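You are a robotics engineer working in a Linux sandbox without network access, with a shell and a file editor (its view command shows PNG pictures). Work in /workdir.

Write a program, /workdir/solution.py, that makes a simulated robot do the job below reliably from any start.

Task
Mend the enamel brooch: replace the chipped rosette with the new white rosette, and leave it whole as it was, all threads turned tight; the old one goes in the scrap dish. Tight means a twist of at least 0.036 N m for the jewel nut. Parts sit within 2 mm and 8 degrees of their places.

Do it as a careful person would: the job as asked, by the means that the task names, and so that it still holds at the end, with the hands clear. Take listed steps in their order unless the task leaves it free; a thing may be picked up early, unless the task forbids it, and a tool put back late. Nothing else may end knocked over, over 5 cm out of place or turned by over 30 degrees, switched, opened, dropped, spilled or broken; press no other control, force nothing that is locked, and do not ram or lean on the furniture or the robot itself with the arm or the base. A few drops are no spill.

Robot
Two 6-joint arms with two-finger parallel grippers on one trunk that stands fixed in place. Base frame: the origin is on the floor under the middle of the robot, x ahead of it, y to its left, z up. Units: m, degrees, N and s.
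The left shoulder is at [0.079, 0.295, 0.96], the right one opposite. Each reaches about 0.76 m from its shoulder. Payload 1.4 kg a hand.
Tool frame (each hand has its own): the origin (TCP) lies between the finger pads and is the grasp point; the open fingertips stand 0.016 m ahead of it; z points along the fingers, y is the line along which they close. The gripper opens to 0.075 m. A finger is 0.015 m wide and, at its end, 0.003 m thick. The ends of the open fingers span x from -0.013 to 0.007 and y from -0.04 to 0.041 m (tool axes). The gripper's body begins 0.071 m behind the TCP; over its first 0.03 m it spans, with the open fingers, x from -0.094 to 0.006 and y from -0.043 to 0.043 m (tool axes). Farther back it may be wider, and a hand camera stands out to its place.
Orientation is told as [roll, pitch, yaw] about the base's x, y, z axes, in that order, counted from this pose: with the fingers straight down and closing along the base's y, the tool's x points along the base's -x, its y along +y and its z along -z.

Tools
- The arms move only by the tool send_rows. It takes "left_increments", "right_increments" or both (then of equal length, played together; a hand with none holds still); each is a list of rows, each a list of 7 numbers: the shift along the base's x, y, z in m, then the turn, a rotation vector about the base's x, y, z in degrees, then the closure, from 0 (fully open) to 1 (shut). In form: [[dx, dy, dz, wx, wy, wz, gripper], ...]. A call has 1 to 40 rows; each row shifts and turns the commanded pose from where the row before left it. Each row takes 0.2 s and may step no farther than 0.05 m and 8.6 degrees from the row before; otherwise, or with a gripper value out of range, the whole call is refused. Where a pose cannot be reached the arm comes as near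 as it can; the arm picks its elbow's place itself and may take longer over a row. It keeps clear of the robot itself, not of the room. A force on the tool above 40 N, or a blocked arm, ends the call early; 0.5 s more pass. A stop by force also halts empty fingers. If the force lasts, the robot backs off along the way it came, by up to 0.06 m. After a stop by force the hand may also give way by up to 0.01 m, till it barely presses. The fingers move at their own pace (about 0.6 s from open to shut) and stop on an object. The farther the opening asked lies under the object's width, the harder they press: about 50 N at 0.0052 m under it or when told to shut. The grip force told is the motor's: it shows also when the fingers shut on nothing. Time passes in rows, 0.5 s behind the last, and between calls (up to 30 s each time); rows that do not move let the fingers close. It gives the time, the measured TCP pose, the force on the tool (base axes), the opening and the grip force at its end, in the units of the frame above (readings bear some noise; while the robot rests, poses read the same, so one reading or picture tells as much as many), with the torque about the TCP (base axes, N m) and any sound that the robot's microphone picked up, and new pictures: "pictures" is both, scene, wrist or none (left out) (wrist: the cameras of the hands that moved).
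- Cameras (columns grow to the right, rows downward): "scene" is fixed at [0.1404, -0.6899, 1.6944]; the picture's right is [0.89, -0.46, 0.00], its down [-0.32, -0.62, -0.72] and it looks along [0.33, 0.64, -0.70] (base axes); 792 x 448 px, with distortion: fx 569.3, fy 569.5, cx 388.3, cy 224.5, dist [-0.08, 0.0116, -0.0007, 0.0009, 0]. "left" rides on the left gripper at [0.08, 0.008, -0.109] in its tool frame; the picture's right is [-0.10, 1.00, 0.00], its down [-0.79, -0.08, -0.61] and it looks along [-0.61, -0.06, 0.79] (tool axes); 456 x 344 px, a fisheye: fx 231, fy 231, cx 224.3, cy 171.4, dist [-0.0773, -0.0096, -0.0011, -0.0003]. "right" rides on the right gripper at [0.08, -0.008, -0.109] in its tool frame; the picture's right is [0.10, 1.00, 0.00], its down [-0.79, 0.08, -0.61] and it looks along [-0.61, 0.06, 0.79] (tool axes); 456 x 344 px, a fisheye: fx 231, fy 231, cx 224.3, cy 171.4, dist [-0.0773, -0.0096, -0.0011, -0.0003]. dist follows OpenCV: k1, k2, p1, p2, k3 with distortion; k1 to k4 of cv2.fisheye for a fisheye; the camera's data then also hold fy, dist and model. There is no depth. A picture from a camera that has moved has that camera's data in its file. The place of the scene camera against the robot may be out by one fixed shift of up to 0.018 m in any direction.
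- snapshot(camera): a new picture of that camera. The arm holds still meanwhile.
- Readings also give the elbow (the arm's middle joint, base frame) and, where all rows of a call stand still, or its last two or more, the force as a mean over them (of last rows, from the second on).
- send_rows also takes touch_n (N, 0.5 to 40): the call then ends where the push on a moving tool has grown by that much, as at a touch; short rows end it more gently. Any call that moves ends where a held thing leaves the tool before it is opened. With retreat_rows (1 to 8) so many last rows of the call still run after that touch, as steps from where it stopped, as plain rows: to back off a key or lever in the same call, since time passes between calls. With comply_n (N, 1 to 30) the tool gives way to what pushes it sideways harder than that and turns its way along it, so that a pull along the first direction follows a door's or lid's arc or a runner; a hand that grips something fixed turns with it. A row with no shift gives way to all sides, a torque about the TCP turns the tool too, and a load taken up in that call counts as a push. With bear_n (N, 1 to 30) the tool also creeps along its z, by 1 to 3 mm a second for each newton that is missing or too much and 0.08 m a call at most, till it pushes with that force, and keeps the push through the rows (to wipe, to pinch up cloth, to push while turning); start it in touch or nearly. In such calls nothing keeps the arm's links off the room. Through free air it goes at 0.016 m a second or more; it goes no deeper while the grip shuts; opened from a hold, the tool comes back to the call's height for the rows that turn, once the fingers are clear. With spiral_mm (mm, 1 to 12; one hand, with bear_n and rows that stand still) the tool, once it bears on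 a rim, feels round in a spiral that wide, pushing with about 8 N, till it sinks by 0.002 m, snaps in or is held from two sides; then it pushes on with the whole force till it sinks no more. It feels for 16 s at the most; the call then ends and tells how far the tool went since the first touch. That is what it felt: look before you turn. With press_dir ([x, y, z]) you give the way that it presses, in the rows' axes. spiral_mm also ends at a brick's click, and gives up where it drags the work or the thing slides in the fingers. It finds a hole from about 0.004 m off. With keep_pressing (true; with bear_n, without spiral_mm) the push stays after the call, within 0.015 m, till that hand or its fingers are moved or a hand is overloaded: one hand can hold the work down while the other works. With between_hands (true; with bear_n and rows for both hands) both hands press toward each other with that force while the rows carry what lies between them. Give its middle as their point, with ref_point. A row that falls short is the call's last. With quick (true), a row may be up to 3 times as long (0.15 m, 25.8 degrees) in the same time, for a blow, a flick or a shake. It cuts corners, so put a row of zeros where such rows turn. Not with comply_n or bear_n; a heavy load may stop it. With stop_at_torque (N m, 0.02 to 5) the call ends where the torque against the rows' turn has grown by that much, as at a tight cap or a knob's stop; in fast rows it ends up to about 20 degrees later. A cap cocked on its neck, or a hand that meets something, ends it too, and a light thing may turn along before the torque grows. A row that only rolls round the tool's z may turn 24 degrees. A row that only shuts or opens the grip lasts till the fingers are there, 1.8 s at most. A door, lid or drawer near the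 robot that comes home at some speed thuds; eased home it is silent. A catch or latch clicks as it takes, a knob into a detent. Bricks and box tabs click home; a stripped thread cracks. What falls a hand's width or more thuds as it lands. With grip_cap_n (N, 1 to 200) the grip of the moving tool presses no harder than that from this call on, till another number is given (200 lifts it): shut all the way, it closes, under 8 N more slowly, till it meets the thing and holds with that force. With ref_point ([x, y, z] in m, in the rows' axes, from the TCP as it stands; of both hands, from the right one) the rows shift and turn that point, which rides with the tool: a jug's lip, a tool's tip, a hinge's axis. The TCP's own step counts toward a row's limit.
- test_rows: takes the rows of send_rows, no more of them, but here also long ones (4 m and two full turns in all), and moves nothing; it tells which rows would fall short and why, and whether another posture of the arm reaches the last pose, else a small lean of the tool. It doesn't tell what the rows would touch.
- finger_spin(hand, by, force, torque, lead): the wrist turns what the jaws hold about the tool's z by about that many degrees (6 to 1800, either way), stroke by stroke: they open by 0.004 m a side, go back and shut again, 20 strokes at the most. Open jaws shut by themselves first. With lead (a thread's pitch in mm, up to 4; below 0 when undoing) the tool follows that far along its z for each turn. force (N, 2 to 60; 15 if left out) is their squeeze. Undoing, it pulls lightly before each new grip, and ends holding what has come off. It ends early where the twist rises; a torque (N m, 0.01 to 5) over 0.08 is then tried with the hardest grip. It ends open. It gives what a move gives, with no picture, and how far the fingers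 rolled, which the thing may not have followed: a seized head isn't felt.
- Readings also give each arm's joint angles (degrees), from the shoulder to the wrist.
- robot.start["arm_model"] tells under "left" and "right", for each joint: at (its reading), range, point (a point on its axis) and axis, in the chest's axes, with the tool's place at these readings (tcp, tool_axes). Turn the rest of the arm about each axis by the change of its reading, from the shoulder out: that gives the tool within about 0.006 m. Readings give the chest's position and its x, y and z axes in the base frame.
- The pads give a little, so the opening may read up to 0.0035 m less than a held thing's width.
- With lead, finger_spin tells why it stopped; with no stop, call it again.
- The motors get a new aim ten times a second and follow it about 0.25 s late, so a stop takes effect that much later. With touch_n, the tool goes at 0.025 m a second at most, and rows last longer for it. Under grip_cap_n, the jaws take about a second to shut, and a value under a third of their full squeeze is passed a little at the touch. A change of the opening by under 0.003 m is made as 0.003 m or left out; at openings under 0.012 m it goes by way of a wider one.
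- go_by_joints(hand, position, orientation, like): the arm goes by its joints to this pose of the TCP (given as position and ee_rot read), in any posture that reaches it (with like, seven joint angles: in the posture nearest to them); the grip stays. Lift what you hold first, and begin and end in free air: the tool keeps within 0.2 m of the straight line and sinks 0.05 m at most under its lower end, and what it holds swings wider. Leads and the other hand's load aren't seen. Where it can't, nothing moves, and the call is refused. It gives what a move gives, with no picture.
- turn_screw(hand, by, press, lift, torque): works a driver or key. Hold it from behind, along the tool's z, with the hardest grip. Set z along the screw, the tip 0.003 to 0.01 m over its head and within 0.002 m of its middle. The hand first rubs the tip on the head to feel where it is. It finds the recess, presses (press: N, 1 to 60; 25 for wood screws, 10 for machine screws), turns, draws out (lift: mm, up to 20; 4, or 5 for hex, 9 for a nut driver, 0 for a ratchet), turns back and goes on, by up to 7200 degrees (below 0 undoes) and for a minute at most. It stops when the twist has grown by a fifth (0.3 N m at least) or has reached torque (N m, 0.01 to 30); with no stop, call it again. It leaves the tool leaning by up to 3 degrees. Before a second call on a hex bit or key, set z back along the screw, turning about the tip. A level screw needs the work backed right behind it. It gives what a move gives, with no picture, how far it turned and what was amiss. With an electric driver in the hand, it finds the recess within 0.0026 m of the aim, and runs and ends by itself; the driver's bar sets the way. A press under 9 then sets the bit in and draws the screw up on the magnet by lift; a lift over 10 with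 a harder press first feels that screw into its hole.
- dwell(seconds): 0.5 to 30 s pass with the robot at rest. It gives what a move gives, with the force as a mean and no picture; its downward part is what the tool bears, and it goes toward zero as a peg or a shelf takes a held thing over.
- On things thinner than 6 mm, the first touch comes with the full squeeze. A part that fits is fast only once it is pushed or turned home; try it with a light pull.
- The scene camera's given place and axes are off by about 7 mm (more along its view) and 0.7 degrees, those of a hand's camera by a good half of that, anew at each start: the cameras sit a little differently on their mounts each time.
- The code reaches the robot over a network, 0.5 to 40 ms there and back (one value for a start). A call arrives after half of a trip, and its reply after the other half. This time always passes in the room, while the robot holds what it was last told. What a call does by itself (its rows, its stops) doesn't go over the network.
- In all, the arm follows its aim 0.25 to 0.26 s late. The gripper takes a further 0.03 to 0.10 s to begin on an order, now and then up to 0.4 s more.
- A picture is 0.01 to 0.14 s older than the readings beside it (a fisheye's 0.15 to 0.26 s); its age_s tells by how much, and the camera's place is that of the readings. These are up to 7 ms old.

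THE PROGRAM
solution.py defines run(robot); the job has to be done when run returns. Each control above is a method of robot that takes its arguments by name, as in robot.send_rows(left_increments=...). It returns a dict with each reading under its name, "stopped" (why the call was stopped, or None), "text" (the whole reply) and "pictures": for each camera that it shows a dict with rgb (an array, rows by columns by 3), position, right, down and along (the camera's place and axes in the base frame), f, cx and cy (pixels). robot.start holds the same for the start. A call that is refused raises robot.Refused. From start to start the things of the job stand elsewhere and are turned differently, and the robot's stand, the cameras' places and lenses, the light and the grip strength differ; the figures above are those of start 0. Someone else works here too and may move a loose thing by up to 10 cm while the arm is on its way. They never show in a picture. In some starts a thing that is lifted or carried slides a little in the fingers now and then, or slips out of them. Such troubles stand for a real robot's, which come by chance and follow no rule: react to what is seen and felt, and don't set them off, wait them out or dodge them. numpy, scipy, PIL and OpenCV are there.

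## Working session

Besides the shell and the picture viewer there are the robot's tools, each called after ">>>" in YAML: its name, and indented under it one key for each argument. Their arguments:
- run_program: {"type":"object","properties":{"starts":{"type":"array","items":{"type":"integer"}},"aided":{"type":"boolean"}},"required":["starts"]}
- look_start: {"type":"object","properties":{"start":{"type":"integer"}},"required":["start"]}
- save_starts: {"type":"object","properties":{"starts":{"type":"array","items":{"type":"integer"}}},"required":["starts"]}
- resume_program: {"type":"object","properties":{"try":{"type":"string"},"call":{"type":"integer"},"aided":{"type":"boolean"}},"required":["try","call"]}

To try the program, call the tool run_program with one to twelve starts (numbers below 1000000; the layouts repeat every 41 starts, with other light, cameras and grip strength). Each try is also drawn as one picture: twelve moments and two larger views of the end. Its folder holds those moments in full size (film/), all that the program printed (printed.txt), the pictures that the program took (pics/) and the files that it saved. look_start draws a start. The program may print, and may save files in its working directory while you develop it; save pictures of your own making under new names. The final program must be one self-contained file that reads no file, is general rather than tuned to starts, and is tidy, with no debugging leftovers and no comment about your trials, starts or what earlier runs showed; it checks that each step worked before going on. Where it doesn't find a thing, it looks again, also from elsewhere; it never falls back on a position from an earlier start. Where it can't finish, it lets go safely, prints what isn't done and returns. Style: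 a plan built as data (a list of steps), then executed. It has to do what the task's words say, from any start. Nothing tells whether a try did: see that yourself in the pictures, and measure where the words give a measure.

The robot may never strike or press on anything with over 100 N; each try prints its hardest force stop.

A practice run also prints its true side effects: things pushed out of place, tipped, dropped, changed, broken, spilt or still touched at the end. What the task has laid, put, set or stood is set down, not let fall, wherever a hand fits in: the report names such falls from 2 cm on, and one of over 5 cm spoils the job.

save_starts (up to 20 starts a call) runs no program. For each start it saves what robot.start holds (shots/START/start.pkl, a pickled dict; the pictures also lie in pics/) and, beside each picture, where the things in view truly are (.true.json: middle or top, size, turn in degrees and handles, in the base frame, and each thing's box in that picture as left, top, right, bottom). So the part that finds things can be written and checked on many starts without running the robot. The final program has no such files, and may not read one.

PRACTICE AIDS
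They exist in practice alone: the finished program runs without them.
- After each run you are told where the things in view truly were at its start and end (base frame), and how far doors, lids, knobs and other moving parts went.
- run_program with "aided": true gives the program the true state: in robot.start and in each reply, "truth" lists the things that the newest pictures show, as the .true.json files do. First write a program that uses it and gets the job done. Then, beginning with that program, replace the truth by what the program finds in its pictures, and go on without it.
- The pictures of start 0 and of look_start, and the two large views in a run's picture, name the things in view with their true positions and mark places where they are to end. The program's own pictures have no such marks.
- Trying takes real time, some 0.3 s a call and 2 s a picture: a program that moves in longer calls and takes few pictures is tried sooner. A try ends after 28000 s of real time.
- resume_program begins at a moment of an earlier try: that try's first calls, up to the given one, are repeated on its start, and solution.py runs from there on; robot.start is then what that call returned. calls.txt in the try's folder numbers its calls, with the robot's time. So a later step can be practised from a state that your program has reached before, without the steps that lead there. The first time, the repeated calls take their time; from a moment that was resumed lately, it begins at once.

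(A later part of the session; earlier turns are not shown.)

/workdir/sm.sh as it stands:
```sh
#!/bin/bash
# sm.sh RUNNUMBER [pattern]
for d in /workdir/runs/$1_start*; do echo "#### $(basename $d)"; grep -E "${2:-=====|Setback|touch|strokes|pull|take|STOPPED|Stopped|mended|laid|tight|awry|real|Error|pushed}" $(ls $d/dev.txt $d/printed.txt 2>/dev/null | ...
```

>>> run_program:
  starts: [106,133,136,113,120,123,135,140,125,126,127,128]
  aided: true

```text
start 106: the program ran to its end; ended at 692 s after 487 calls; force stops 0; side effects: none; picture: runs/033_start106/film.png
truly, at the start (base frame, m): new white rosette middle [0.518, 0.225, 0.77], turned -80.0 degrees; pink rosette middle [0.558, 0.13, 0.794], turned -90.0 degrees; yellow rosette middle [0.558, 0.13, 0.8], turned -90.0 degrees; jewel nut middle [0.558, 0.13, 0.809], turned -90.0 degrees; chipped rosette middle [0.558, 0.13, 0.789], turned -90.0 degrees; scrap dish top [0.578, -0.03, 0.763], turned -180.0 degrees; brooch back middle [0.547, 0.13, 0.791], turned -90.0 degrees; brooch board middle [0.558, 0.13, 0.766], turned -90.0 degrees; scrap dish middle [0.578, -0.03, 0.768], turned -90.0 degrees
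truly, at the end (base frame, m): new white rosette middle [0.519, 0.248, 0.767], turned -68.0 degrees; pink rosette middle [0.498, 0.056, 0.762], turned -84.0 degrees; yellow rosette middle [0.483, 0.158, 0.762], turned -83.0 degrees; jewel nut middle [0.482, 0.099, 0.765], turned -61.0 degrees; chipped rosette middle [0.579, -0.025, 0.766], turned -77.0 degrees; scrap dish top [0.578, -0.03, 0.763], turned -180.0 degrees; brooch back middle [0.546, 0.13, 0.791], turned -90.0 degrees; brooch board middle [0.558, 0.13, 0.766], turned -90.0 degrees; scrap dish middle [0.578, -0.03, 0.768], turned -90.0 degrees; brooch leaflet middle [0.8, 0.083, 0.883], turned -91.0 degrees; orange earring card middle [0.73, 0.35, 0.753], turned -85.0 degrees; purple earring card middle [0.815, 0.345, 0.753], turned -94.0 degrees; scarf middle [0.615, -0.443, 0.773], its own corners [[0.585, -0.47, 0.755], [0.535, -0.53, 0.797], [0.547, -0.358, 0.75], [0.649, -0.34, 0.75]], 23% lying open; padded mailer middle [0.78, -0.22, 0.757], turned -88.0 degrees
truly, parts that move: label printer power button slides from 0 (shut) to 2 (open) mm: -0 at the start, -0 to -0 on the way, -0 at the end
Setback: stopped in row 11 (left hand): the held thing left the tool; the commanded pose is now the measured one
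Setback: stopped in row 1 (left hand): the held thing left the tool; the commanded pose is now the measured one
Setback: stopped in row 2 (left hand): the held thing left the tool; the commanded pose is now the measured one
Stopped, as the new rosette is not to be seen. Not done: put the new rosette on the post; put the pink rosette on the post; put the yellow rosette on the post; start the jewel nut on its thread; turn the jewel nut tight; check the brooch and take the hand clear.
real 914 cpu 20 calls 488

start 133: the program ran to its end; ended at 1388 s after 1020 calls; force stops 0; side effects: none; picture: runs/033_start133/film.png
truly, at the start (base frame, m): new white rosette middle [0.468, 0.125, 0.77], turned -80.0 degrees; pink rosette middle [0.508, 0.03, 0.794], turned -90.0 degrees; yellow rosette middle [0.508, 0.03, 0.8], turned -90.0 degrees; jewel nut middle [0.508, 0.03, 0.809], turned -90.0 degrees; chipped rosette middle [0.508, 0.03, 0.789], turned -90.0 degrees; scrap dish top [0.528, -0.13, 0.763], turned -180.0 degrees; brooch back middle [0.497, 0.03, 0.791], turned -90.0 degrees; brooch board middle [0.508, 0.03, 0.766], turned -90.0 degrees; scrap dish middle [0.528, -0.13, 0.768], turned -90.0 degrees
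truly, at the end (base frame, m): new white rosette middle [0.508, 0.03, 0.789], turned -90.0 degrees; pink rosette middle [0.508, 0.03, 0.794], turned -90.0 degrees; yellow rosette middle [0.508, 0.03, 0.8], turned -92.0 degrees; jewel nut middle [0.508, 0.03, 0.809], turned 34.0 degrees; chipped rosette middle [0.528, -0.125, 0.766], turned -118.0 degrees; scrap dish top [0.528, -0.13, 0.763], turned 180.0 degrees; brooch back middle [0.497, 0.03, 0.791], turned -91.0 degrees; brooch board middle [0.508, 0.03, 0.766], turned -90.0 degrees; scrap dish middle [0.528, -0.13, 0.768], turned -90.0 degrees; brooch leaflet middle [0.736, -0.024, 0.883], turned -91.0 degrees; orange earring card middle [0.68, 0.25, 0.753], turned -85.0 degrees; purple earring card middle [0.765, 0.245, 0.753], turned -94.0 degrees; scarf middle [0.565, -0.543, 0.773], its own corners [[0.535, -0.57, 0.755], [0.485, -0.63, 0.797], [0.497, -0.458, 0.75], [0.599, -0.44, 0.75]], 23% lying open
truly, parts that move: earring drawer slides from 0 (shut) to 392 (open) mm: 0 at the start, 0 to 0 on the way, 0 at the end; postal scale tare button slides from 0 (shut) to 2 (open) mm: -0 at the start, -0 to -0 on the way, -0 at the end
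Setback: stopped in row 1 (left hand): the held thing left the tool; the commanded pose is now the measured one
Setback: the new rosette has slid in the fingers
Setback: the jewel nut is not to be seen on the brooch
The brooch is mended.
real 1869 cpu 32 calls 1021

start 136: the program ran to its end; ended at 1410 s after 1057 calls; force stops 0; side effects: none; picture: runs/033_start136/film.png
truly, at the start (base frame, m): new white rosette middle [0.468, 0.025, 0.77], turned -80.0 degrees; pink rosette middle [0.508, -0.07, 0.794], turned -90.0 degrees; yellow rosette middle [0.508, -0.07, 0.8], turned -90.0 degrees; jewel nut middle [0.508, -0.07, 0.809], turned -90.0 degrees; chipped rosette middle [0.508, -0.07, 0.789], turned -90.0 degrees; scrap dish top [0.528, -0.23, 0.763], turned 180.0 degrees; brooch back middle [0.497, -0.07, 0.791], turned -90.0 degrees; brooch board middle [0.508, -0.07, 0.766], turned -90.0 degrees; scrap dish middle [0.528, -0.23, 0.768], turned -90.0 degrees
truly, at the end (base frame, m): new white rosette middle [0.508, -0.07, 0.789], turned -89.0 degrees; pink rosette middle [0.508, -0.071, 0.794], turned -87.0 degrees; yellow rosette middle [0.508, -0.071, 0.8], turned -92.0 degrees; jewel nut middle [0.508, -0.071, 0.809], turned -18.0 degrees; chipped rosette middle [0.53, -0.232, 0.766], turned -112.0 degrees; scrap dish top [0.528, -0.23, 0.763], turned 180.0 degrees; brooch back middle [0.497, -0.07, 0.791], turned -91.0 degrees; brooch board middle [0.508, -0.07, 0.766], turned -90.0 degrees; scrap dish middle [0.528, -0.23, 0.768], turned -90.0 degrees; brooch leaflet middle [0.752, -0.12, 0.883], turned -90.0 degrees; orange earring card middle [0.68, 0.15, 0.753], turned -85.0 degrees; purple earring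 card middle [0.765, 0.145, 0.753], turned -94.0 degrees
Setback: the jewel nut is not to be seen on the brooch
Setback: the hand does not get to its place
Setback: the hand does not get to its place
Setback: a move fell short
The brooch is mended.
real 1836 cpu 30 calls 1058

start 113: the program ran to its end; ended at 1714 s after 1393 calls; force stops 0; side effects: none; picture: runs/033_start113/film.png
truly, at the start (base frame, m): new white rosette middle [0.468, 0.025, 0.77], turned -80.0 degrees; pink rosette middle [0.508, -0.07, 0.794], turned -90.0 degrees; yellow rosette middle [0.508, -0.07, 0.8], turned -90.0 degrees; jewel nut middle [0.508, -0.07, 0.809], turned -90.0 degrees; chipped rosette middle [0.508, -0.07, 0.789], turned -90.0 degrees; scrap dish top [0.528, -0.23, 0.763], turned 180.0 degrees; scrap dish middle [0.528, -0.23, 0.768], turned -90.0 degrees; brooch back middle [0.497, -0.07, 0.791], turned -90.0 degrees; brooch board middle [0.508, -0.07, 0.766], turned -90.0 degrees
truly, at the end (base frame, m): new white rosette middle [0.508, -0.069, 0.789], turned -87.0 degrees; pink rosette middle [0.509, -0.07, 0.794], turned -88.0 degrees; yellow rosette middle [0.508, -0.069, 0.8], turned -88.0 degrees; jewel nut middle [0.508, -0.07, 0.809], turned 75.0 degrees; chipped rosette middle [0.526, -0.221, 0.766], turned -111.0 degrees; scrap dish top [0.528, -0.23, 0.763], turned 180.0 degrees; brooch back middle [0.497, -0.07, 0.791], turned -90.0 degrees; brooch board middle [0.508, -0.07, 0.766], turned -90.0 degrees; scrap dish middle [0.528, -0.23, 0.768], turned -90.0 degrees; brooch leaflet middle [0.752, -0.12, 0.883], turned -90.0 degrees; orange earring card middle [0.68, 0.15, 0.753], turned -85.0 degrees; purple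 earring card middle [0.765, 0.145, 0.753], turned -94.0 degrees; padded mailer middle [0.73, -0.42, 0.757], turned -88.0 degrees
Setback: the pink rosette is not where it was
Setback: the jewel nut is not to be seen on the brooch
Setback: a move fell short
Setback: the hand does not get to its place
Setback: the hand does not get to its place
Setback: the hand does not get to its place
Setback: the hand does not get to its place
Setback: the hand does not get to its place
Stopped, as the hand does not get to its place. Not done: turn the jewel nut tight; check the brooch and take the hand clear.
real 2289 cpu 33 calls 1394

start 120: the program ran to its end; ended at 1291 s after 956 calls; force stops 0; side effects: none; picture: runs/033_start120/film.png
truly, at the start (base frame, m): new white rosette middle [0.468, 0.025, 0.77], turned -80.0 degrees; pink rosette middle [0.508, -0.07, 0.794], turned -90.0 degrees; yellow rosette middle [0.508, -0.07, 0.8], turned -90.0 degrees; jewel nut middle [0.508, -0.07, 0.809], turned -90.0 degrees; chipped rosette middle [0.508, -0.07, 0.789], turned -90.0 degrees; scrap dish top [0.528, -0.23, 0.763], turned 180.0 degrees; brooch back middle [0.497, -0.07, 0.791], turned -90.0 degrees; brooch board middle [0.508, -0.07, 0.766], turned -90.0 degrees; scrap dish middle [0.528, -0.23, 0.768], turned -90.0 degrees
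truly, at the end (base frame, m): new white rosette middle [0.508, -0.07, 0.789], turned -91.0 degrees; pink rosette middle [0.508, -0.07, 0.794], turned -92.0 degrees; yellow rosette middle [0.508, -0.07, 0.8], turned -91.0 degrees; jewel nut middle [0.508, -0.07, 0.809], turned 19.0 degrees; chipped rosette middle [0.525, -0.225, 0.766], turned -111.0 degrees; scrap dish top [0.528, -0.23, 0.763], turned 180.0 degrees; brooch back middle [0.497, -0.07, 0.791], turned -91.0 degrees; brooch board middle [0.508, -0.07, 0.766], turned -90.0 degrees; scrap dish middle [0.528, -0.23, 0.768], turned -90.0 degrees; brooch leaflet middle [0.752, -0.12, 0.883], turned -90.0 degrees; orange earring card middle [0.68, 0.15, 0.753], turned -85.0 degrees; purple earring card middle [0.765, 0.145, 0.753], turned -94.0 degrees
truly, parts that move: postal scale tare button slides from 0 (shut) to 2 (open) mm: -0 at the start, -0 to -0 on the way, -0 at the end
Setback: stopped in row 4 (right hand): the held thing left the tool; the commanded pose is now the measured one
Setback: the jewel nut is not to be seen on the brooch
The brooch is mended.
real 1795 cpu 28 calls 957

start 123: the program ran to its end; ended at 1605 s after 1296 calls; force stops 0; side effects: none; picture: runs/033_start123/film.png
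truly, at the start (base frame, m): new white rosette middle [0.468, 0.175, 0.77], turned -80.0 degrees; pink rosette middle [0.508, 0.08, 0.794], turned -90.0 degrees; yellow rosette middle [0.508, 0.08, 0.8], turned -90.0 degrees; jewel nut middle [0.508, 0.08, 0.809], turned -90.0 degrees; chipped rosette middle [0.508, 0.08, 0.789], turned -90.0 degrees; scrap dish top [0.528, -0.08, 0.763], turned 180.0 degrees; brooch back middle [0.497, 0.08, 0.791], turned -90.0 degrees; brooch board middle [0.508, 0.08, 0.766], turned -90.0 degrees; scrap dish middle [0.528, -0.08, 0.768], turned -90.0 degrees; orange earring card middle [0.68, 0.3, 0.753], turned -85.0 degrees
truly, at the end (base frame, m): new white rosette middle [0.508, 0.08, 0.789], turned -87.0 degrees; pink rosette middle [0.509, 0.08, 0.794], turned -84.0 degrees; yellow rosette middle [0.508, 0.08, 0.8], turned -77.0 degrees; jewel nut middle [0.509, 0.079, 0.809], turned 24.0 degrees; chipped rosette middle [0.528, -0.075, 0.766], turned -84.0 degrees; scrap dish top [0.528, -0.08, 0.763], turned 180.0 degrees; brooch back middle [0.497, 0.079, 0.791], turned -90.0 degrees; brooch board middle [0.508, 0.08, 0.766], turned -90.0 degrees; scrap dish middle [0.528, -0.08, 0.768], turned -90.0 degrees; brooch leaflet middle [0.752, 0.03, 0.883], turned -90.0 degrees; orange earring card middle [0.68, 0.3, 0.753], turned -85.0 degrees; purple earring card middle [0.765, 0.295, 0.753], turned -94.0 degrees; scarf middle [0.564, -0.494, 0.773], its own corners [[0.535, -0.521, 0.755], [0.485, -0.58, 0.797], [0.497, -0.408, 0.75], [0.599, -0.391, 0.75]], 23% lying open
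truly, parts that move: earring drawer slides from 0 (shut) to 392 (open) mm: 0 at the start, 0 to 0 on the way, 0 at the end; postal scale tare button slides from 0 (shut) to 2 (open) mm: -0 at the start, -0 to -0 on the way, -0 at the end
Setback: the jewel nut is not to be seen on the brooch
Setback: the hand does not get to its place
Setback: a move fell short
Setback: the hand does not get to its place
Setback: the hand does not get to its place
Setback: the hand does not get to its place
Setback: the hand does not get to its place
Stopped, as the hand does not get to its place. Not done: turn the jewel nut tight; check the brooch and take the hand clear.
real 2129 cpu 34 calls 1297

start 135: the program ran to its end; ended at 1386 s after 1034 calls; force stops 0; side effects: none; picture: runs/033_start135/film.png
truly, at the start (base frame, m): new white rosette middle [0.418, 0.075, 0.77], turned -80.0 degrees; pink rosette middle [0.458, -0.02, 0.794], turned -90.0 degrees; yellow rosette middle [0.458, -0.02, 0.8], turned -90.0 degrees; jewel nut middle [0.458, -0.02, 0.809], turned -90.0 degrees; chipped rosette middle [0.458, -0.02, 0.789], turned -90.0 degrees; scrap dish top [0.478, -0.18, 0.763], turned 180.0 degrees; brooch back middle [0.447, -0.02, 0.791], turned -90.0 degrees; brooch board middle [0.458, -0.02, 0.766], turned -90.0 degrees; scrap dish middle [0.478, -0.18, 0.768], turned -90.0 degrees; orange earring card middle [0.63, 0.2, 0.753], turned -85.0 degrees
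truly, at the end (base frame, m): new white rosette middle [0.458, -0.02, 0.789], turned -89.0 degrees; pink rosette middle [0.458, -0.02, 0.794], turned -87.0 degrees; yellow rosette middle [0.458, -0.021, 0.8], turned -89.0 degrees; jewel nut middle [0.458, -0.02, 0.809], turned 139.0 degrees; chipped rosette middle [0.472, -0.176, 0.766], turned -73.0 degrees; scrap dish top [0.478, -0.18, 0.763], turned 180.0 degrees; brooch back middle [0.447, -0.021, 0.791], turned -89.0 degrees; brooch board middle [0.458, -0.02, 0.766], turned -90.0 degrees; scrap dish middle [0.478, -0.18, 0.768], turned -90.0 degrees; brooch leaflet middle [0.702, -0.07, 0.883], turned -90.0 degrees; orange earring card middle [0.63, 0.2, 0.753], turned -85.0 degrees; purple earring card middle [0.715, 0.195, 0.753], turned -94.0 degrees
truly, parts that move: label printer print button slides from 0 (shut) to 2 (open) mm: -0 at the start, -0 to -0 on the way, -0 at the end; label printer power button slides from 0 (shut) to 2 (open) mm: -0 at the start, -0 to -0 on the way, -0 at the end
Setback: the jewel nut is not to be seen on the brooch
The brooch is mended.
real 1909 cpu 28 calls 1035

start 140: the program ran to its end; ended at 1158 s after 827 calls; force stops 0; side effects: none; picture: runs/033_start140/film.png
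truly, at the start (base frame, m): new white rosette middle [0.418, 0.125, 0.77], turned -80.0 degrees; pink rosette middle [0.458, 0.03, 0.794], turned -90.0 degrees; yellow rosette middle [0.458, 0.03, 0.8], turned -90.0 degrees; jewel nut middle [0.458, 0.03, 0.809], turned -90.0 degrees; chipped rosette middle [0.458, 0.03, 0.789], turned -90.0 degrees; scrap dish top [0.478, -0.13, 0.763], turned -180.0 degrees; brooch back middle [0.447, 0.03, 0.791], turned -90.0 degrees; scrap dish middle [0.478, -0.13, 0.768], turned -90.0 degrees; brooch board middle [0.458, 0.03, 0.766], turned -90.0 degrees; orange earring card middle [0.63, 0.25, 0.753], turned -85.0 degrees
truly, at the end (base frame, m): new white rosette middle [0.458, 0.031, 0.789], turned -90.0 degrees; pink rosette middle [0.459, 0.03, 0.794], turned -91.0 degrees; yellow rosette middle [0.459, 0.03, 0.8], turned -92.0 degrees; jewel nut middle [0.458, 0.03, 0.809], turned -75.0 degrees; chipped rosette middle [0.479, -0.124, 0.766], turned -104.0 degrees; scrap dish top [0.478, -0.13, 0.763], turned 180.0 degrees; brooch back middle [0.447, 0.031, 0.791], turned -91.0 degrees; brooch board middle [0.458, 0.03, 0.766], turned -90.0 degrees; scrap dish middle [0.478, -0.13, 0.768], turned -90.0 degrees; brooch leaflet middle [0.69, -0.022, 0.883], turned -91.0 degrees; orange earring card middle [0.63, 0.25, 0.753], turned -85.0 degrees; scarf middle [0.515, -0.543, 0.773], its own corners [[0.485, -0.57, 0.755], [0.435, -0.63, 0.797], [0.447, -0.458, 0.75], [0.549, -0.44, 0.75]], 23% lying open; purple earring card middle [0.715, 0.245, 0.753], turned -94.0 degrees
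truly, parts that move: postal scale tare button slides from 0 (shut) to 2 (open) mm: -0 at the start, -0 to -0 on the way, -0 at the end
Setback: the jewel nut is not to be seen on the brooch
The brooch is mended.
real 1466 cpu 28 calls 828

start 125: the program ran to its end; ended at 1254 s after 915 calls; force stops 0; side effects: none; picture: runs/033_start125/film.png
truly, at the start (base frame, m): new white rosette middle [0.368, 0.125, 0.77], turned -80.0 degrees; pink rosette middle [0.408, 0.03, 0.794], turned -90.0 degrees; yellow rosette middle [0.408, 0.03, 0.8], turned -90.0 degrees; jewel nut middle [0.408, 0.03, 0.809], turned -90.0 degrees; chipped rosette middle [0.408, 0.03, 0.789], turned -90.0 degrees; scrap dish top [0.428, -0.13, 0.763], turned 180.0 degrees; scrap dish middle [0.428, -0.13, 0.768], turned -90.0 degrees; brooch back middle [0.397, 0.03, 0.791], turned -90.0 degrees; brooch board middle [0.408, 0.03, 0.766], turned -90.0 degrees; orange earring card middle [0.58, 0.25, 0.753], turned -85.0 degrees; brooch leaflet middle [0.652, -0.02, 0.883], turned -90.0 degrees; padded mailer middle [0.63, -0.32, 0.757], turned -88.0 degrees
truly, at the end (base frame, m): new white rosette middle [0.408, 0.03, 0.789], turned -87.0 degrees; pink rosette middle [0.408, 0.03, 0.794], turned -87.0 degrees; yellow rosette middle [0.408, 0.03, 0.8], turned -87.0 degrees; jewel nut middle [0.408, 0.03, 0.809], turned 7.0 degrees; chipped rosette middle [0.426, -0.123, 0.766], turned -94.0 degrees; scrap dish top [0.428, -0.13, 0.763], turned 180.0 degrees; brooch back middle [0.397, 0.029, 0.791], turned -89.0 degrees; brooch board middle [0.408, 0.03, 0.766], turned -90.0 degrees; scrap dish middle [0.428, -0.13, 0.768], turned -90.0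 degrees; brooch leaflet middle [0.652, -0.02, 0.883], turned -90.0 degrees; orange earring card middle [0.58, 0.25, 0.753], turned -85.0 degrees; scarf middle [0.464, -0.544, 0.773], its own corners [[0.435, -0.571, 0.755], [0.385, -0.63, 0.797], [0.397, -0.458, 0.75], [0.499, -0.441, 0.75]], 23% lying open; purple earring card middle [0.665, 0.245, 0.753], turned -94.0 degrees; padded mailer middle [0.63, -0.32, 0.757], turned -88.0 degrees
Setback: the jewel nut is not to be seen on the brooch
The brooch is mended.
real 1666 cpu 30 calls 916

start 126: the program ran to its end; ended at 1386 s after 1079 calls; force stops 0; side effects: none; picture: runs/033_start126/film.png
truly, at the start (base frame, m): new white rosette middle [0.318, 0.125, 0.77], turned -80.0 degrees; pink rosette middle [0.358, 0.03, 0.794], turned -90.0 degrees; yellow rosette middle [0.358, 0.03, 0.8], turned -90.0 degrees; jewel nut middle [0.358, 0.03, 0.809], turned -90.0 degrees; chipped rosette middle [0.358, 0.03, 0.789], turned -90.0 degrees; scrap dish top [0.378, -0.13, 0.763], turned 180.0 degrees; scrap dish middle [0.378, -0.13, 0.768], turned -90.0 degrees; brooch back middle [0.347, 0.03, 0.791], turned -90.0 degrees; brooch board middle [0.358, 0.03, 0.766], turned -90.0 degrees; brooch leaflet middle [0.602, -0.02, 0.883], turned -90.0 degrees; orange earring card middle [0.53, 0.25, 0.753], turned -85.0 degrees; purple earring card middle [0.615, 0.245, 0.753], turned -94.0 degrees; padded mailer middle [0.58, -0.32, 0.757], turned -88.0 degrees; thank you card middle [0.6, 0.375, 0.75], turned -94.0 degrees
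truly, at the end (base frame, m): new white rosette middle [0.359, 0.03, 0.789], turned -88.0 degrees; pink rosette middle [0.359, 0.03, 0.794], turned -88.0 degrees; yellow rosette middle [0.358, 0.03, 0.8], turned -89.0 degrees; jewel nut middle [0.358, 0.03, 0.809], turned -10.0 degrees; chipped rosette middle [0.379, -0.125, 0.766], turned -23.0 degrees; scrap dish top [0.378, -0.13, 0.763], turned 180.0 degrees; brooch back middle [0.347, 0.03, 0.791], turned -90.0 degrees; brooch board middle [0.358, 0.03, 0.766], turned -90.0 degrees; scrap dish middle [0.378, -0.13, 0.768], turned -90.0 degrees; brooch leaflet middle [0.602, -0.02, 0.883], turned -90.0 degrees; orange earring card middle [0.53, 0.25, 0.753], turned -85.0 degrees; scarf middle [0.414, -0.544, 0.773], its own corners [[0.385, -0.571, 0.755], [0.335, -0.63, 0.797], [0.347, -0.458, 0.75], [0.449, -0.441, 0.75]], 23% lying open; purple earring card middle [0.615, 0.245, 0.753], turned -94.0 degrees; padded mailer middle [0.58, -0.32, 0.757], turned -88.0 degrees; bracelet sleeve middle [0.596, -0.465, 0.756], turned -90.0 degrees
Setback: the jewel nut is not to be seen on the brooch
Setback: the hand does not get to its place
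Setback: the hand does not get to its place
Setback: the hand does not get to its place
Setback: the hand does not get to its place
Setback: the hand does not get to its place
Setback: the hand does not get to its place
Stopped, as the hand does not get to its place. Not done: turn the jewel nut tight; check the brooch and take the hand clear.
real 1735 cpu 32 calls 1080

start 127: the program ran to its end; ended at 655 s after 451 calls; force stops 0; side effects: none; picture: runs/033_start127/film.png
truly, at the start (base frame, m): new white rosette middle [0.318, 0.175, 0.77], turned -80.0 degrees; pink rosette middle [0.358, 0.08, 0.794], turned -90.0 degrees; yellow rosette middle [0.358, 0.08, 0.8], turned -90.0 degrees; jewel nut middle [0.358, 0.08, 0.809], turned -90.0 degrees; chipped rosette middle [0.358, 0.08, 0.789], turned -90.0 degrees; scrap dish top [0.378, -0.08, 0.763], turned 180.0 degrees; scrap dish middle [0.378, -0.08, 0.768], turned -90.0 degrees; brooch back middle [0.347, 0.08, 0.791], turned -90.0 degrees; brooch board middle [0.358, 0.08, 0.766], turned -90.0 degrees; orange earring card middle [0.53, 0.3, 0.753], turned -85.0 degrees; brooch leaflet middle [0.587, 0.036, 0.883], turned -89.0 degrees; purple earring card middle [0.615, 0.295, 0.753], turned -94.0 degrees; thank you card middle [0.6, 0.425, 0.75], turned -94.0 degrees; padded mailer middle [0.58, -0.27, 0.757], turned -88.0 degrees
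truly, at the end (base frame, m): new white rosette middle [0.348, 0.168, 0.766], turned -81.0 degrees; pink rosette middle [0.296, 0.007, 0.762], turned -86.0 degrees; yellow rosette middle [0.416, 0.081, 0.762], turned -86.0 degrees; jewel nut middle [0.404, 0.124, 0.765], turned 30.0 degrees; chipped rosette middle [0.381, -0.086, 0.766], turned -20.0 degrees; scrap dish top [0.378, -0.08, 0.763], turned 180.0 degrees; brooch back middle [0.347, 0.079, 0.791], turned -90.0 degrees; brooch board middle [0.358, 0.08, 0.766], turned -90.0 degrees; scrap dish middle [0.378, -0.08, 0.768], turned -90.0 degrees; brooch leaflet middle [0.587, 0.036, 0.883], turned -89.0 degrees; scarf middle [0.414, -0.494, 0.773], its own corners [[0.385, -0.521, 0.755], [0.335, -0.58, 0.797], [0.347, -0.408, 0.75], [0.449, -0.391, 0.75]], 23% lying open; orange earring card middle [0.53, 0.3, 0.753], turned -85.0 degrees; purple earring card middle [0.615, 0.295, 0.753], turned -94.0 degrees; padded mailer middle [0.58, -0.27, 0.757], turned -88.0 degrees; bracelet sleeve middle [0.596, -0.415, 0.756], turned -90.0 degrees; bracelet sleeve middle [0.596, -0.52, 0.756], turned -90.0 degrees
truly, parts that move: label printer print button slides from 0 (shut) to 2 (open) mm: -0 at the start, -0 to -0 on the way, -0 at the end; label printer power button slides from 0 (shut) to 2 (open) mm: -0 at the start, -0 to -0 on the way, -0 at the end; postal scale tare button slides from 0 (shut) to 2 (open) mm: -0 at the start, -0 to -0 on the way, -0 at the end
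Setback: stopped in row 11 (left hand): the held thing left the tool; the commanded pose is now the measured one
Setback: the new rosette is not where it was
Setback: the new rosette is not where it was
Setback: the new rosette is not where it was
Setback: the new rosette is not where it was
Setback: the new rosette is not where it was
Stopped, as the new rosette is not where it was. Not done: put the new rosette on the post; put the pink rosette on the post; put the yellow rosette on the post; start the jewel nut on its thread; turn the jewel nut tight; check the brooch and take the hand clear.
real 881 cpu 23 calls 452

start 128: the program ran to its end; ended at 1056 s after 714 calls; force stops 0; side effects: none; picture: runs/033_start128/film.png
truly, at the start (base frame, m): new white rosette middle [0.318, 0.175, 0.77], turned -80.0 degrees; pink rosette middle [0.358, 0.08, 0.794], turned -90.0 degrees; yellow rosette middle [0.358, 0.08, 0.8], turned -90.0 degrees; jewel nut middle [0.358, 0.08, 0.809], turned -90.0 degrees; chipped rosette middle [0.358, 0.08, 0.789], turned -90.0 degrees; scrap dish top [0.378, -0.08, 0.763], turned 180.0 degrees; scrap dish middle [0.378, -0.08, 0.768], turned -90.0 degrees; brooch back middle [0.347, 0.08, 0.791], turned -90.0 degrees; brooch board middle [0.358, 0.08, 0.766], turned -90.0 degrees; orange earring card middle [0.53, 0.3, 0.753], turned -85.0 degrees; brooch leaflet middle [0.602, 0.03, 0.883], turned -90.0 degrees; purple earring card middle [0.615, 0.295, 0.753], turned -94.0 degrees; thank you card middle [0.6, 0.425, 0.75], turned -94.0 degrees; padded mailer middle [0.58, -0.27, 0.757], turned -88.0 degrees
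truly, at the end (base frame, m): new white rosette middle [0.358, 0.08, 0.789], turned -90.0 degrees; pink rosette middle [0.358, 0.08, 0.794], turned -90.0 degrees; yellow rosette middle [0.358, 0.08, 0.8], turned -91.0 degrees; jewel nut middle [0.358, 0.08, 0.809], turned -1.0 degrees; chipped rosette middle [0.376, -0.08, 0.766], turned -36.0 degrees; scrap dish top [0.378, -0.08, 0.763], turned 180.0 degrees; brooch back middle [0.347, 0.08, 0.791], turned -91.0 degrees; brooch board middle [0.358, 0.08, 0.766], turned -90.0 degrees; scrap dish middle [0.378, -0.08, 0.768], turned -90.0 degrees; brooch leaflet middle [0.602, 0.03, 0.883], turned -90.0 degrees; scarf middle [0.414, -0.494, 0.773], its own corners [[0.385, -0.521, 0.755], [0.335, -0.58, 0.797], [0.347, -0.408, 0.75], [0.449, -0.391, 0.75]], 23% lying open; orange earring card middle [0.53, 0.3, 0.753], turned -85.0 degrees; padded mailer middle [0.58, -0.27, 0.757], turned -88.0 degrees; bracelet sleeve middle [0.596, -0.415, 0.756], turned -90.0 degrees; purple earring card middle [0.615, 0.295, 0.753], turned -94.0 degrees; bracelet sleeve middle [0.596, -0.52, 0.756], turned -90.0 degrees
truly, parts that move: label printer print button slides from 0 (shut) to 2 (open) mm: -0 at the start, -0 to -0 on the way, -0 at the end; label printer power button slides from 0 (shut) to 2 (open) mm: -0 at the start, -0 to -0 on the way, -0 at the end
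Setback: the jewel nut is not to be seen on the brooch
The brooch is mended.
real 1346 cpu 28 calls 715
```

```bash
cd /workdir && ./sm.sh 033 "Setback|take|pull|awry|regrip|strokes" 64
```

```text
#### 033_start106
32 strokes 26 -64.07 25.93 ;223 pull 3.31 0.45 1.53 0.97 ;228 pull 6.91 0.45 6.01 0.94 ;253 take yellow rosette -23.95 18 ;Setback: stopped in row 11 (left hand): the held thing left the ;304 take pink rosette -24.24 18 ;356 take chipped rosette -17.13 18 ;442 take new rosette -12.51 18 ;Setback: stopped in row 1 (left hand): the held thing left the t;Setback: stopped in row 2 (left hand): the held thing left the t;Stopped, as the new rosette is not to be seen. Not done: put the;
#### 033_start113
31 strokes 19 -37.88 92.12 ;251 pull 2.06 0.39 3.52 0.91 ;257 pull 4.75 0.42 2.93 0.94 ;274 take yellow rosette 28.03 18 ;352 take pink rosette 28.87 18 ;409 take chipped rosette 22.42 14 ;475 take new rosette 33.46 18 ;538 take pink rosette 30.06 18 ;Setback: the pink rosette is not where it was;549 take pink rosette -84.07 0 ;655 take yellow rosette 28.59 18 ;712 take jewel nut 15.0 19 ;789 pull 2.93 1.45 0.47 0.95 ;Setback: the jewel nut is not to be seen on the brooch;1024 awry [14.58 12.4 12.92] ;1049 awry loose [14.6 11.7 11.64] ;1049 take new rosette 9.41 14 ;1098 awry turned [-2.74 -5.17 -4.63] ;1098 take pink rosette 34.7 18 ;1140 awry turned [-2.57 -2.16 -1.35] ;Setback: a move fell short;Setback: the hand does not get to its place;Setback: the hand does not get to its place;Setback: the hand does not get to its place;Setback: the hand does not get to its place;Setback: the hand does not get to its place;Stopped, as the hand does not get to its place. Not done: turn t;
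#### 033_start120
29 strokes 22 -32.86 87.14 ;202 pull 4.4 2.14 0.32 0.97 ;222 pull 4.77 0.8 3.5 0.94 ;226 pull 6.21 0.66 4.28 1.0 ;241 take yellow rosette 32.0 18 ;289 take pink rosette 31.4 18 ;346 take chipped rosette 23.05 18 ;412 take new rosette 33.16 18 ;499 take pink rosette 31.05 18 ;Setback: stopped in row 4 (right hand): the held thing left the ;527 take pink rosette 37.69 18 ;593 take yellow rosette 31.47 18 ;652 take jewel nut 15.0 22 ;716 pull 4.62 2.01 0.63 0.83 ;Setback: the jewel nut is not to be seen on the brooch;953 awry [-0.04 0.92 0.25] ;
#### 033_start123
36 strokes 22 -85.78 34.22 ;300 pull 2.41 1.98 0.04 1.0 ;325 pull 4.63 0.61 3.95 0.92 ;329 pull 4.99 0.49 3.96 1.0 ;350 take yellow rosette -29.04 18 ;412 take pink rosette -30.41 18 ;490 take chipped rosette -23.63 18 ;545 take new rosette -12.61 18 ;623 take pink rosette -29.45 18 ;678 take yellow rosette -29.83 18 ;736 take jewel nut -15.0 22 ;806 pull 3.73 1.8 0.22 1.0 ;Setback: the jewel nut is not to be seen on the brooch;1010 awry [ -2.11 -4.7 -11.53] ;Setback: the hand does not get to its place;Setback: a move fell short;Setback: the hand does not get to its place;Setback: the hand does not get to its place;Setback: the hand does not get to its place;Setback: the hand does not get to its place;Stopped, as the hand does not get to its place. Not done: turn t;
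#### 033_start125
33 strokes 10 -127.12 52.88 ;152 pull 4.67 0.45 3.13 1.0 ;156 pull 7.1 0.3 4.81 0.94 ;175 take yellow rosette -25.95 6 ;230 take pink rosette -26.06 6 ;288 take chipped rosette -19.04 6 ;348 take new rosette -12.48 6 ;412 take pink rosette -26.68 6 ;463 take yellow rosette -26.25 6 ;524 take jewel nut 0.0 10 ;591 pull 3.86 2.02 0.5 0.97 ;Setback: the jewel nut is not to be seen on the brooch;778 awry [-3.45 -3.33 -5.93] ;799 awry loose [-3.83 -4.17 -7.24] ;799 take new rosette -17.64 6 ;832 awry turned [-2.29 -3.03 -5.1 ] ;832 take yellow rosette -25.23 6 ;882 awry turned [-2.56 -2.69 -3.15] ;912 awry [-2.11 -2.52 -1.36] ;
#### 033_start126
36 strokes 10 -132.56 47.44 ;164 pull 4.22 0.17 2.01 1.0 ;169 pull 4.18 0.12 3.06 0.95 ;189 take yellow rosette -25.55 0 ;235 take pink rosette -26.27 0 ;300 take chipped rosette -19.99 0 ;355 take new rosette -12.68 0 ;422 take pink rosette -25.85 0 ;486 take yellow rosette -26.25 0 ;555 take jewel nut 0.0 10 ;607 pull 5.26 2.05 0.2 0.97 ;Setback: the jewel nut is not to be seen on the brooch;Setback: the hand does not get to its place;Setback: the hand does not get to its place;Setback: the hand does not get to its place;Setback: the hand does not get to its place;Setback: the hand does not get to its place;Setback: the hand does not get to its place;Stopped, as the hand does not get to its place. Not done: turn t;
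#### 033_start127
39 strokes 10 -125.68 54.32 ;181 pull 4.61 0.23 2.11 0.97 ;185 pull 6.48 0.12 4.58 0.89 ;205 take yellow rosette -25.04 0 ;256 take pink rosette -26.19 0 ;311 take chipped rosette -18.94 0 ;368 take new rosette -13.11 0 ;Setback: stopped in row 11 (left hand): the held thing left the ;398 take new rosette -11.89 0 ;Setback: the new rosette is not where it was;407 take new rosette -13.73 0 ;Setback: the new rosette is not where it was;419 take new rosette -12.48 0 ;Setback: the new rosette is not where it was;431 take new rosette -14.5 0 ;Setback: the new rosette is not where it was;443 take new rosette -13.58 0 ;Setback: the new rosette is not where it was;Stopped, as the new rosette is not where it was. Not done: put t;
#### 033_start128
45 strokes 10 -127.05 52.95 ;171 pull 5.45 0.25 3.22 0.97 ;174 pull 6.32 0.21 3.96 0.92 ;192 take yellow rosette -26.31 0 ;240 take pink rosette -27.61 0 ;288 take chipped rosette -19.58 0 ;342 take new rosette -12.58 0 ;390 take pink rosette -27.32 0 ;447 take yellow rosette -27.17 0 ;495 take jewel nut -15.0 10 ;555 pull 5.44 2.38 0.83 1.0 ;Setback: the jewel nut is not to be seen on the brooch;711 awry [-0.67 -0.25 0.02] ;
#### 033_start133
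31 strokes 26 -90.94 29.06 ;216 pull 3.51 0.72 0.64 0.71 ;221 pull 6.06 4.19 0.43 0.83 ;242 pull 4.31 0.66 5.06 0.97 ;246 pull 5.52 0.66 4.68 0.92 ;262 take yellow rosette -30.45 18 ;312 take pink rosette -31.22 18 ;372 take chipped rosette -23.91 18 ;436 take new rosette -12.49 18 ;Setback: stopped in row 1 (left hand): the held thing left the t;458 take new rosette -6.27 18 ;Setback: the new rosette has slid in the fingers;529 take new rosette -20.49 18 ;593 take pink rosette -30.86 18 ;648 take yellow rosette -30.85 18 ;709 take jewel nut -15.0 26 ;757 pull 5.59 3.08 0.84 1.0 ;Setback: the jewel nut is not to be seen on the brooch;975 regrip 12.9 -2.45 ;1017 awry [-2.08 -1.08 1.04] ;
#### 033_start135
31 strokes 16 -34.64 105.36 ;235 pull 5.73 3.32 0.8 1.0 ;259 pull 6.67 3.87 0.17 0.88 ;279 pull 2.94 0.31 1.81 0.82 ;281 pull 7.04 0.46 3.81 0.91 ;298 take yellow rosette 26.48 14 ;357 take pink rosette 26.77 14 ;423 take chipped rosette 18.37 14 ;490 take new rosette 32.41 18 ;569 take pink rosette 26.38 18 ;645 take yellow rosette 26.8 14 ;720 take jewel nut 15.0 16 ;784 pull 4.5 2.08 0.41 1.0 ;Setback: the jewel nut is not to be seen on the brooch;1031 awry [-0.41 -1.63 0.27] ;
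#### 033_start136
35 strokes 26 -33.46 86.54 ;183 pull 4.97 0.52 2.46 0.94 ;187 pull 6.47 0.37 5.14 0.91 ;204 take yellow rosette 32.66 18 ;264 take pink rosette 32.64 18 ;325 take chipped rosette 24.99 18 ;372 take new rosette 33.09 18 ;434 take pink rosette 32.32 18 ;505 take yellow rosette 33.12 18 ;559 take jewel nut 15.0 26 ;611 pull 4.66 2.32 0.47 0.97 ;Setback: the jewel nut is not to be seen on the brooch;Setback: the hand does not get to its place;Setback: the hand does not get to its place;Setback: a move fell short;1054 awry [-2.51 -3.45 1.59] ;
#### 033_start140
33 strokes 16 -102.74 37.26 ;203 pull 4.0 0.42 1.72 1.0 ;208 pull 6.68 0.31 5.86 0.92 ;225 take yellow rosette -26.43 14 ;295 take pink rosette -26.48 14 ;364 take chipped rosette -18.76 14 ;432 take new rosette -12.41 14 ;487 take pink rosette -26.52 18 ;548 take yellow rosette -27.15 14 ;595 take jewel nut -15.0 16 ;642 pull 4.88 2.78 0.59 0.97 ;Setback: the jewel nut is not to be seen on the brooch;824 awry [-0.29 -0.93 1.55] ;
```

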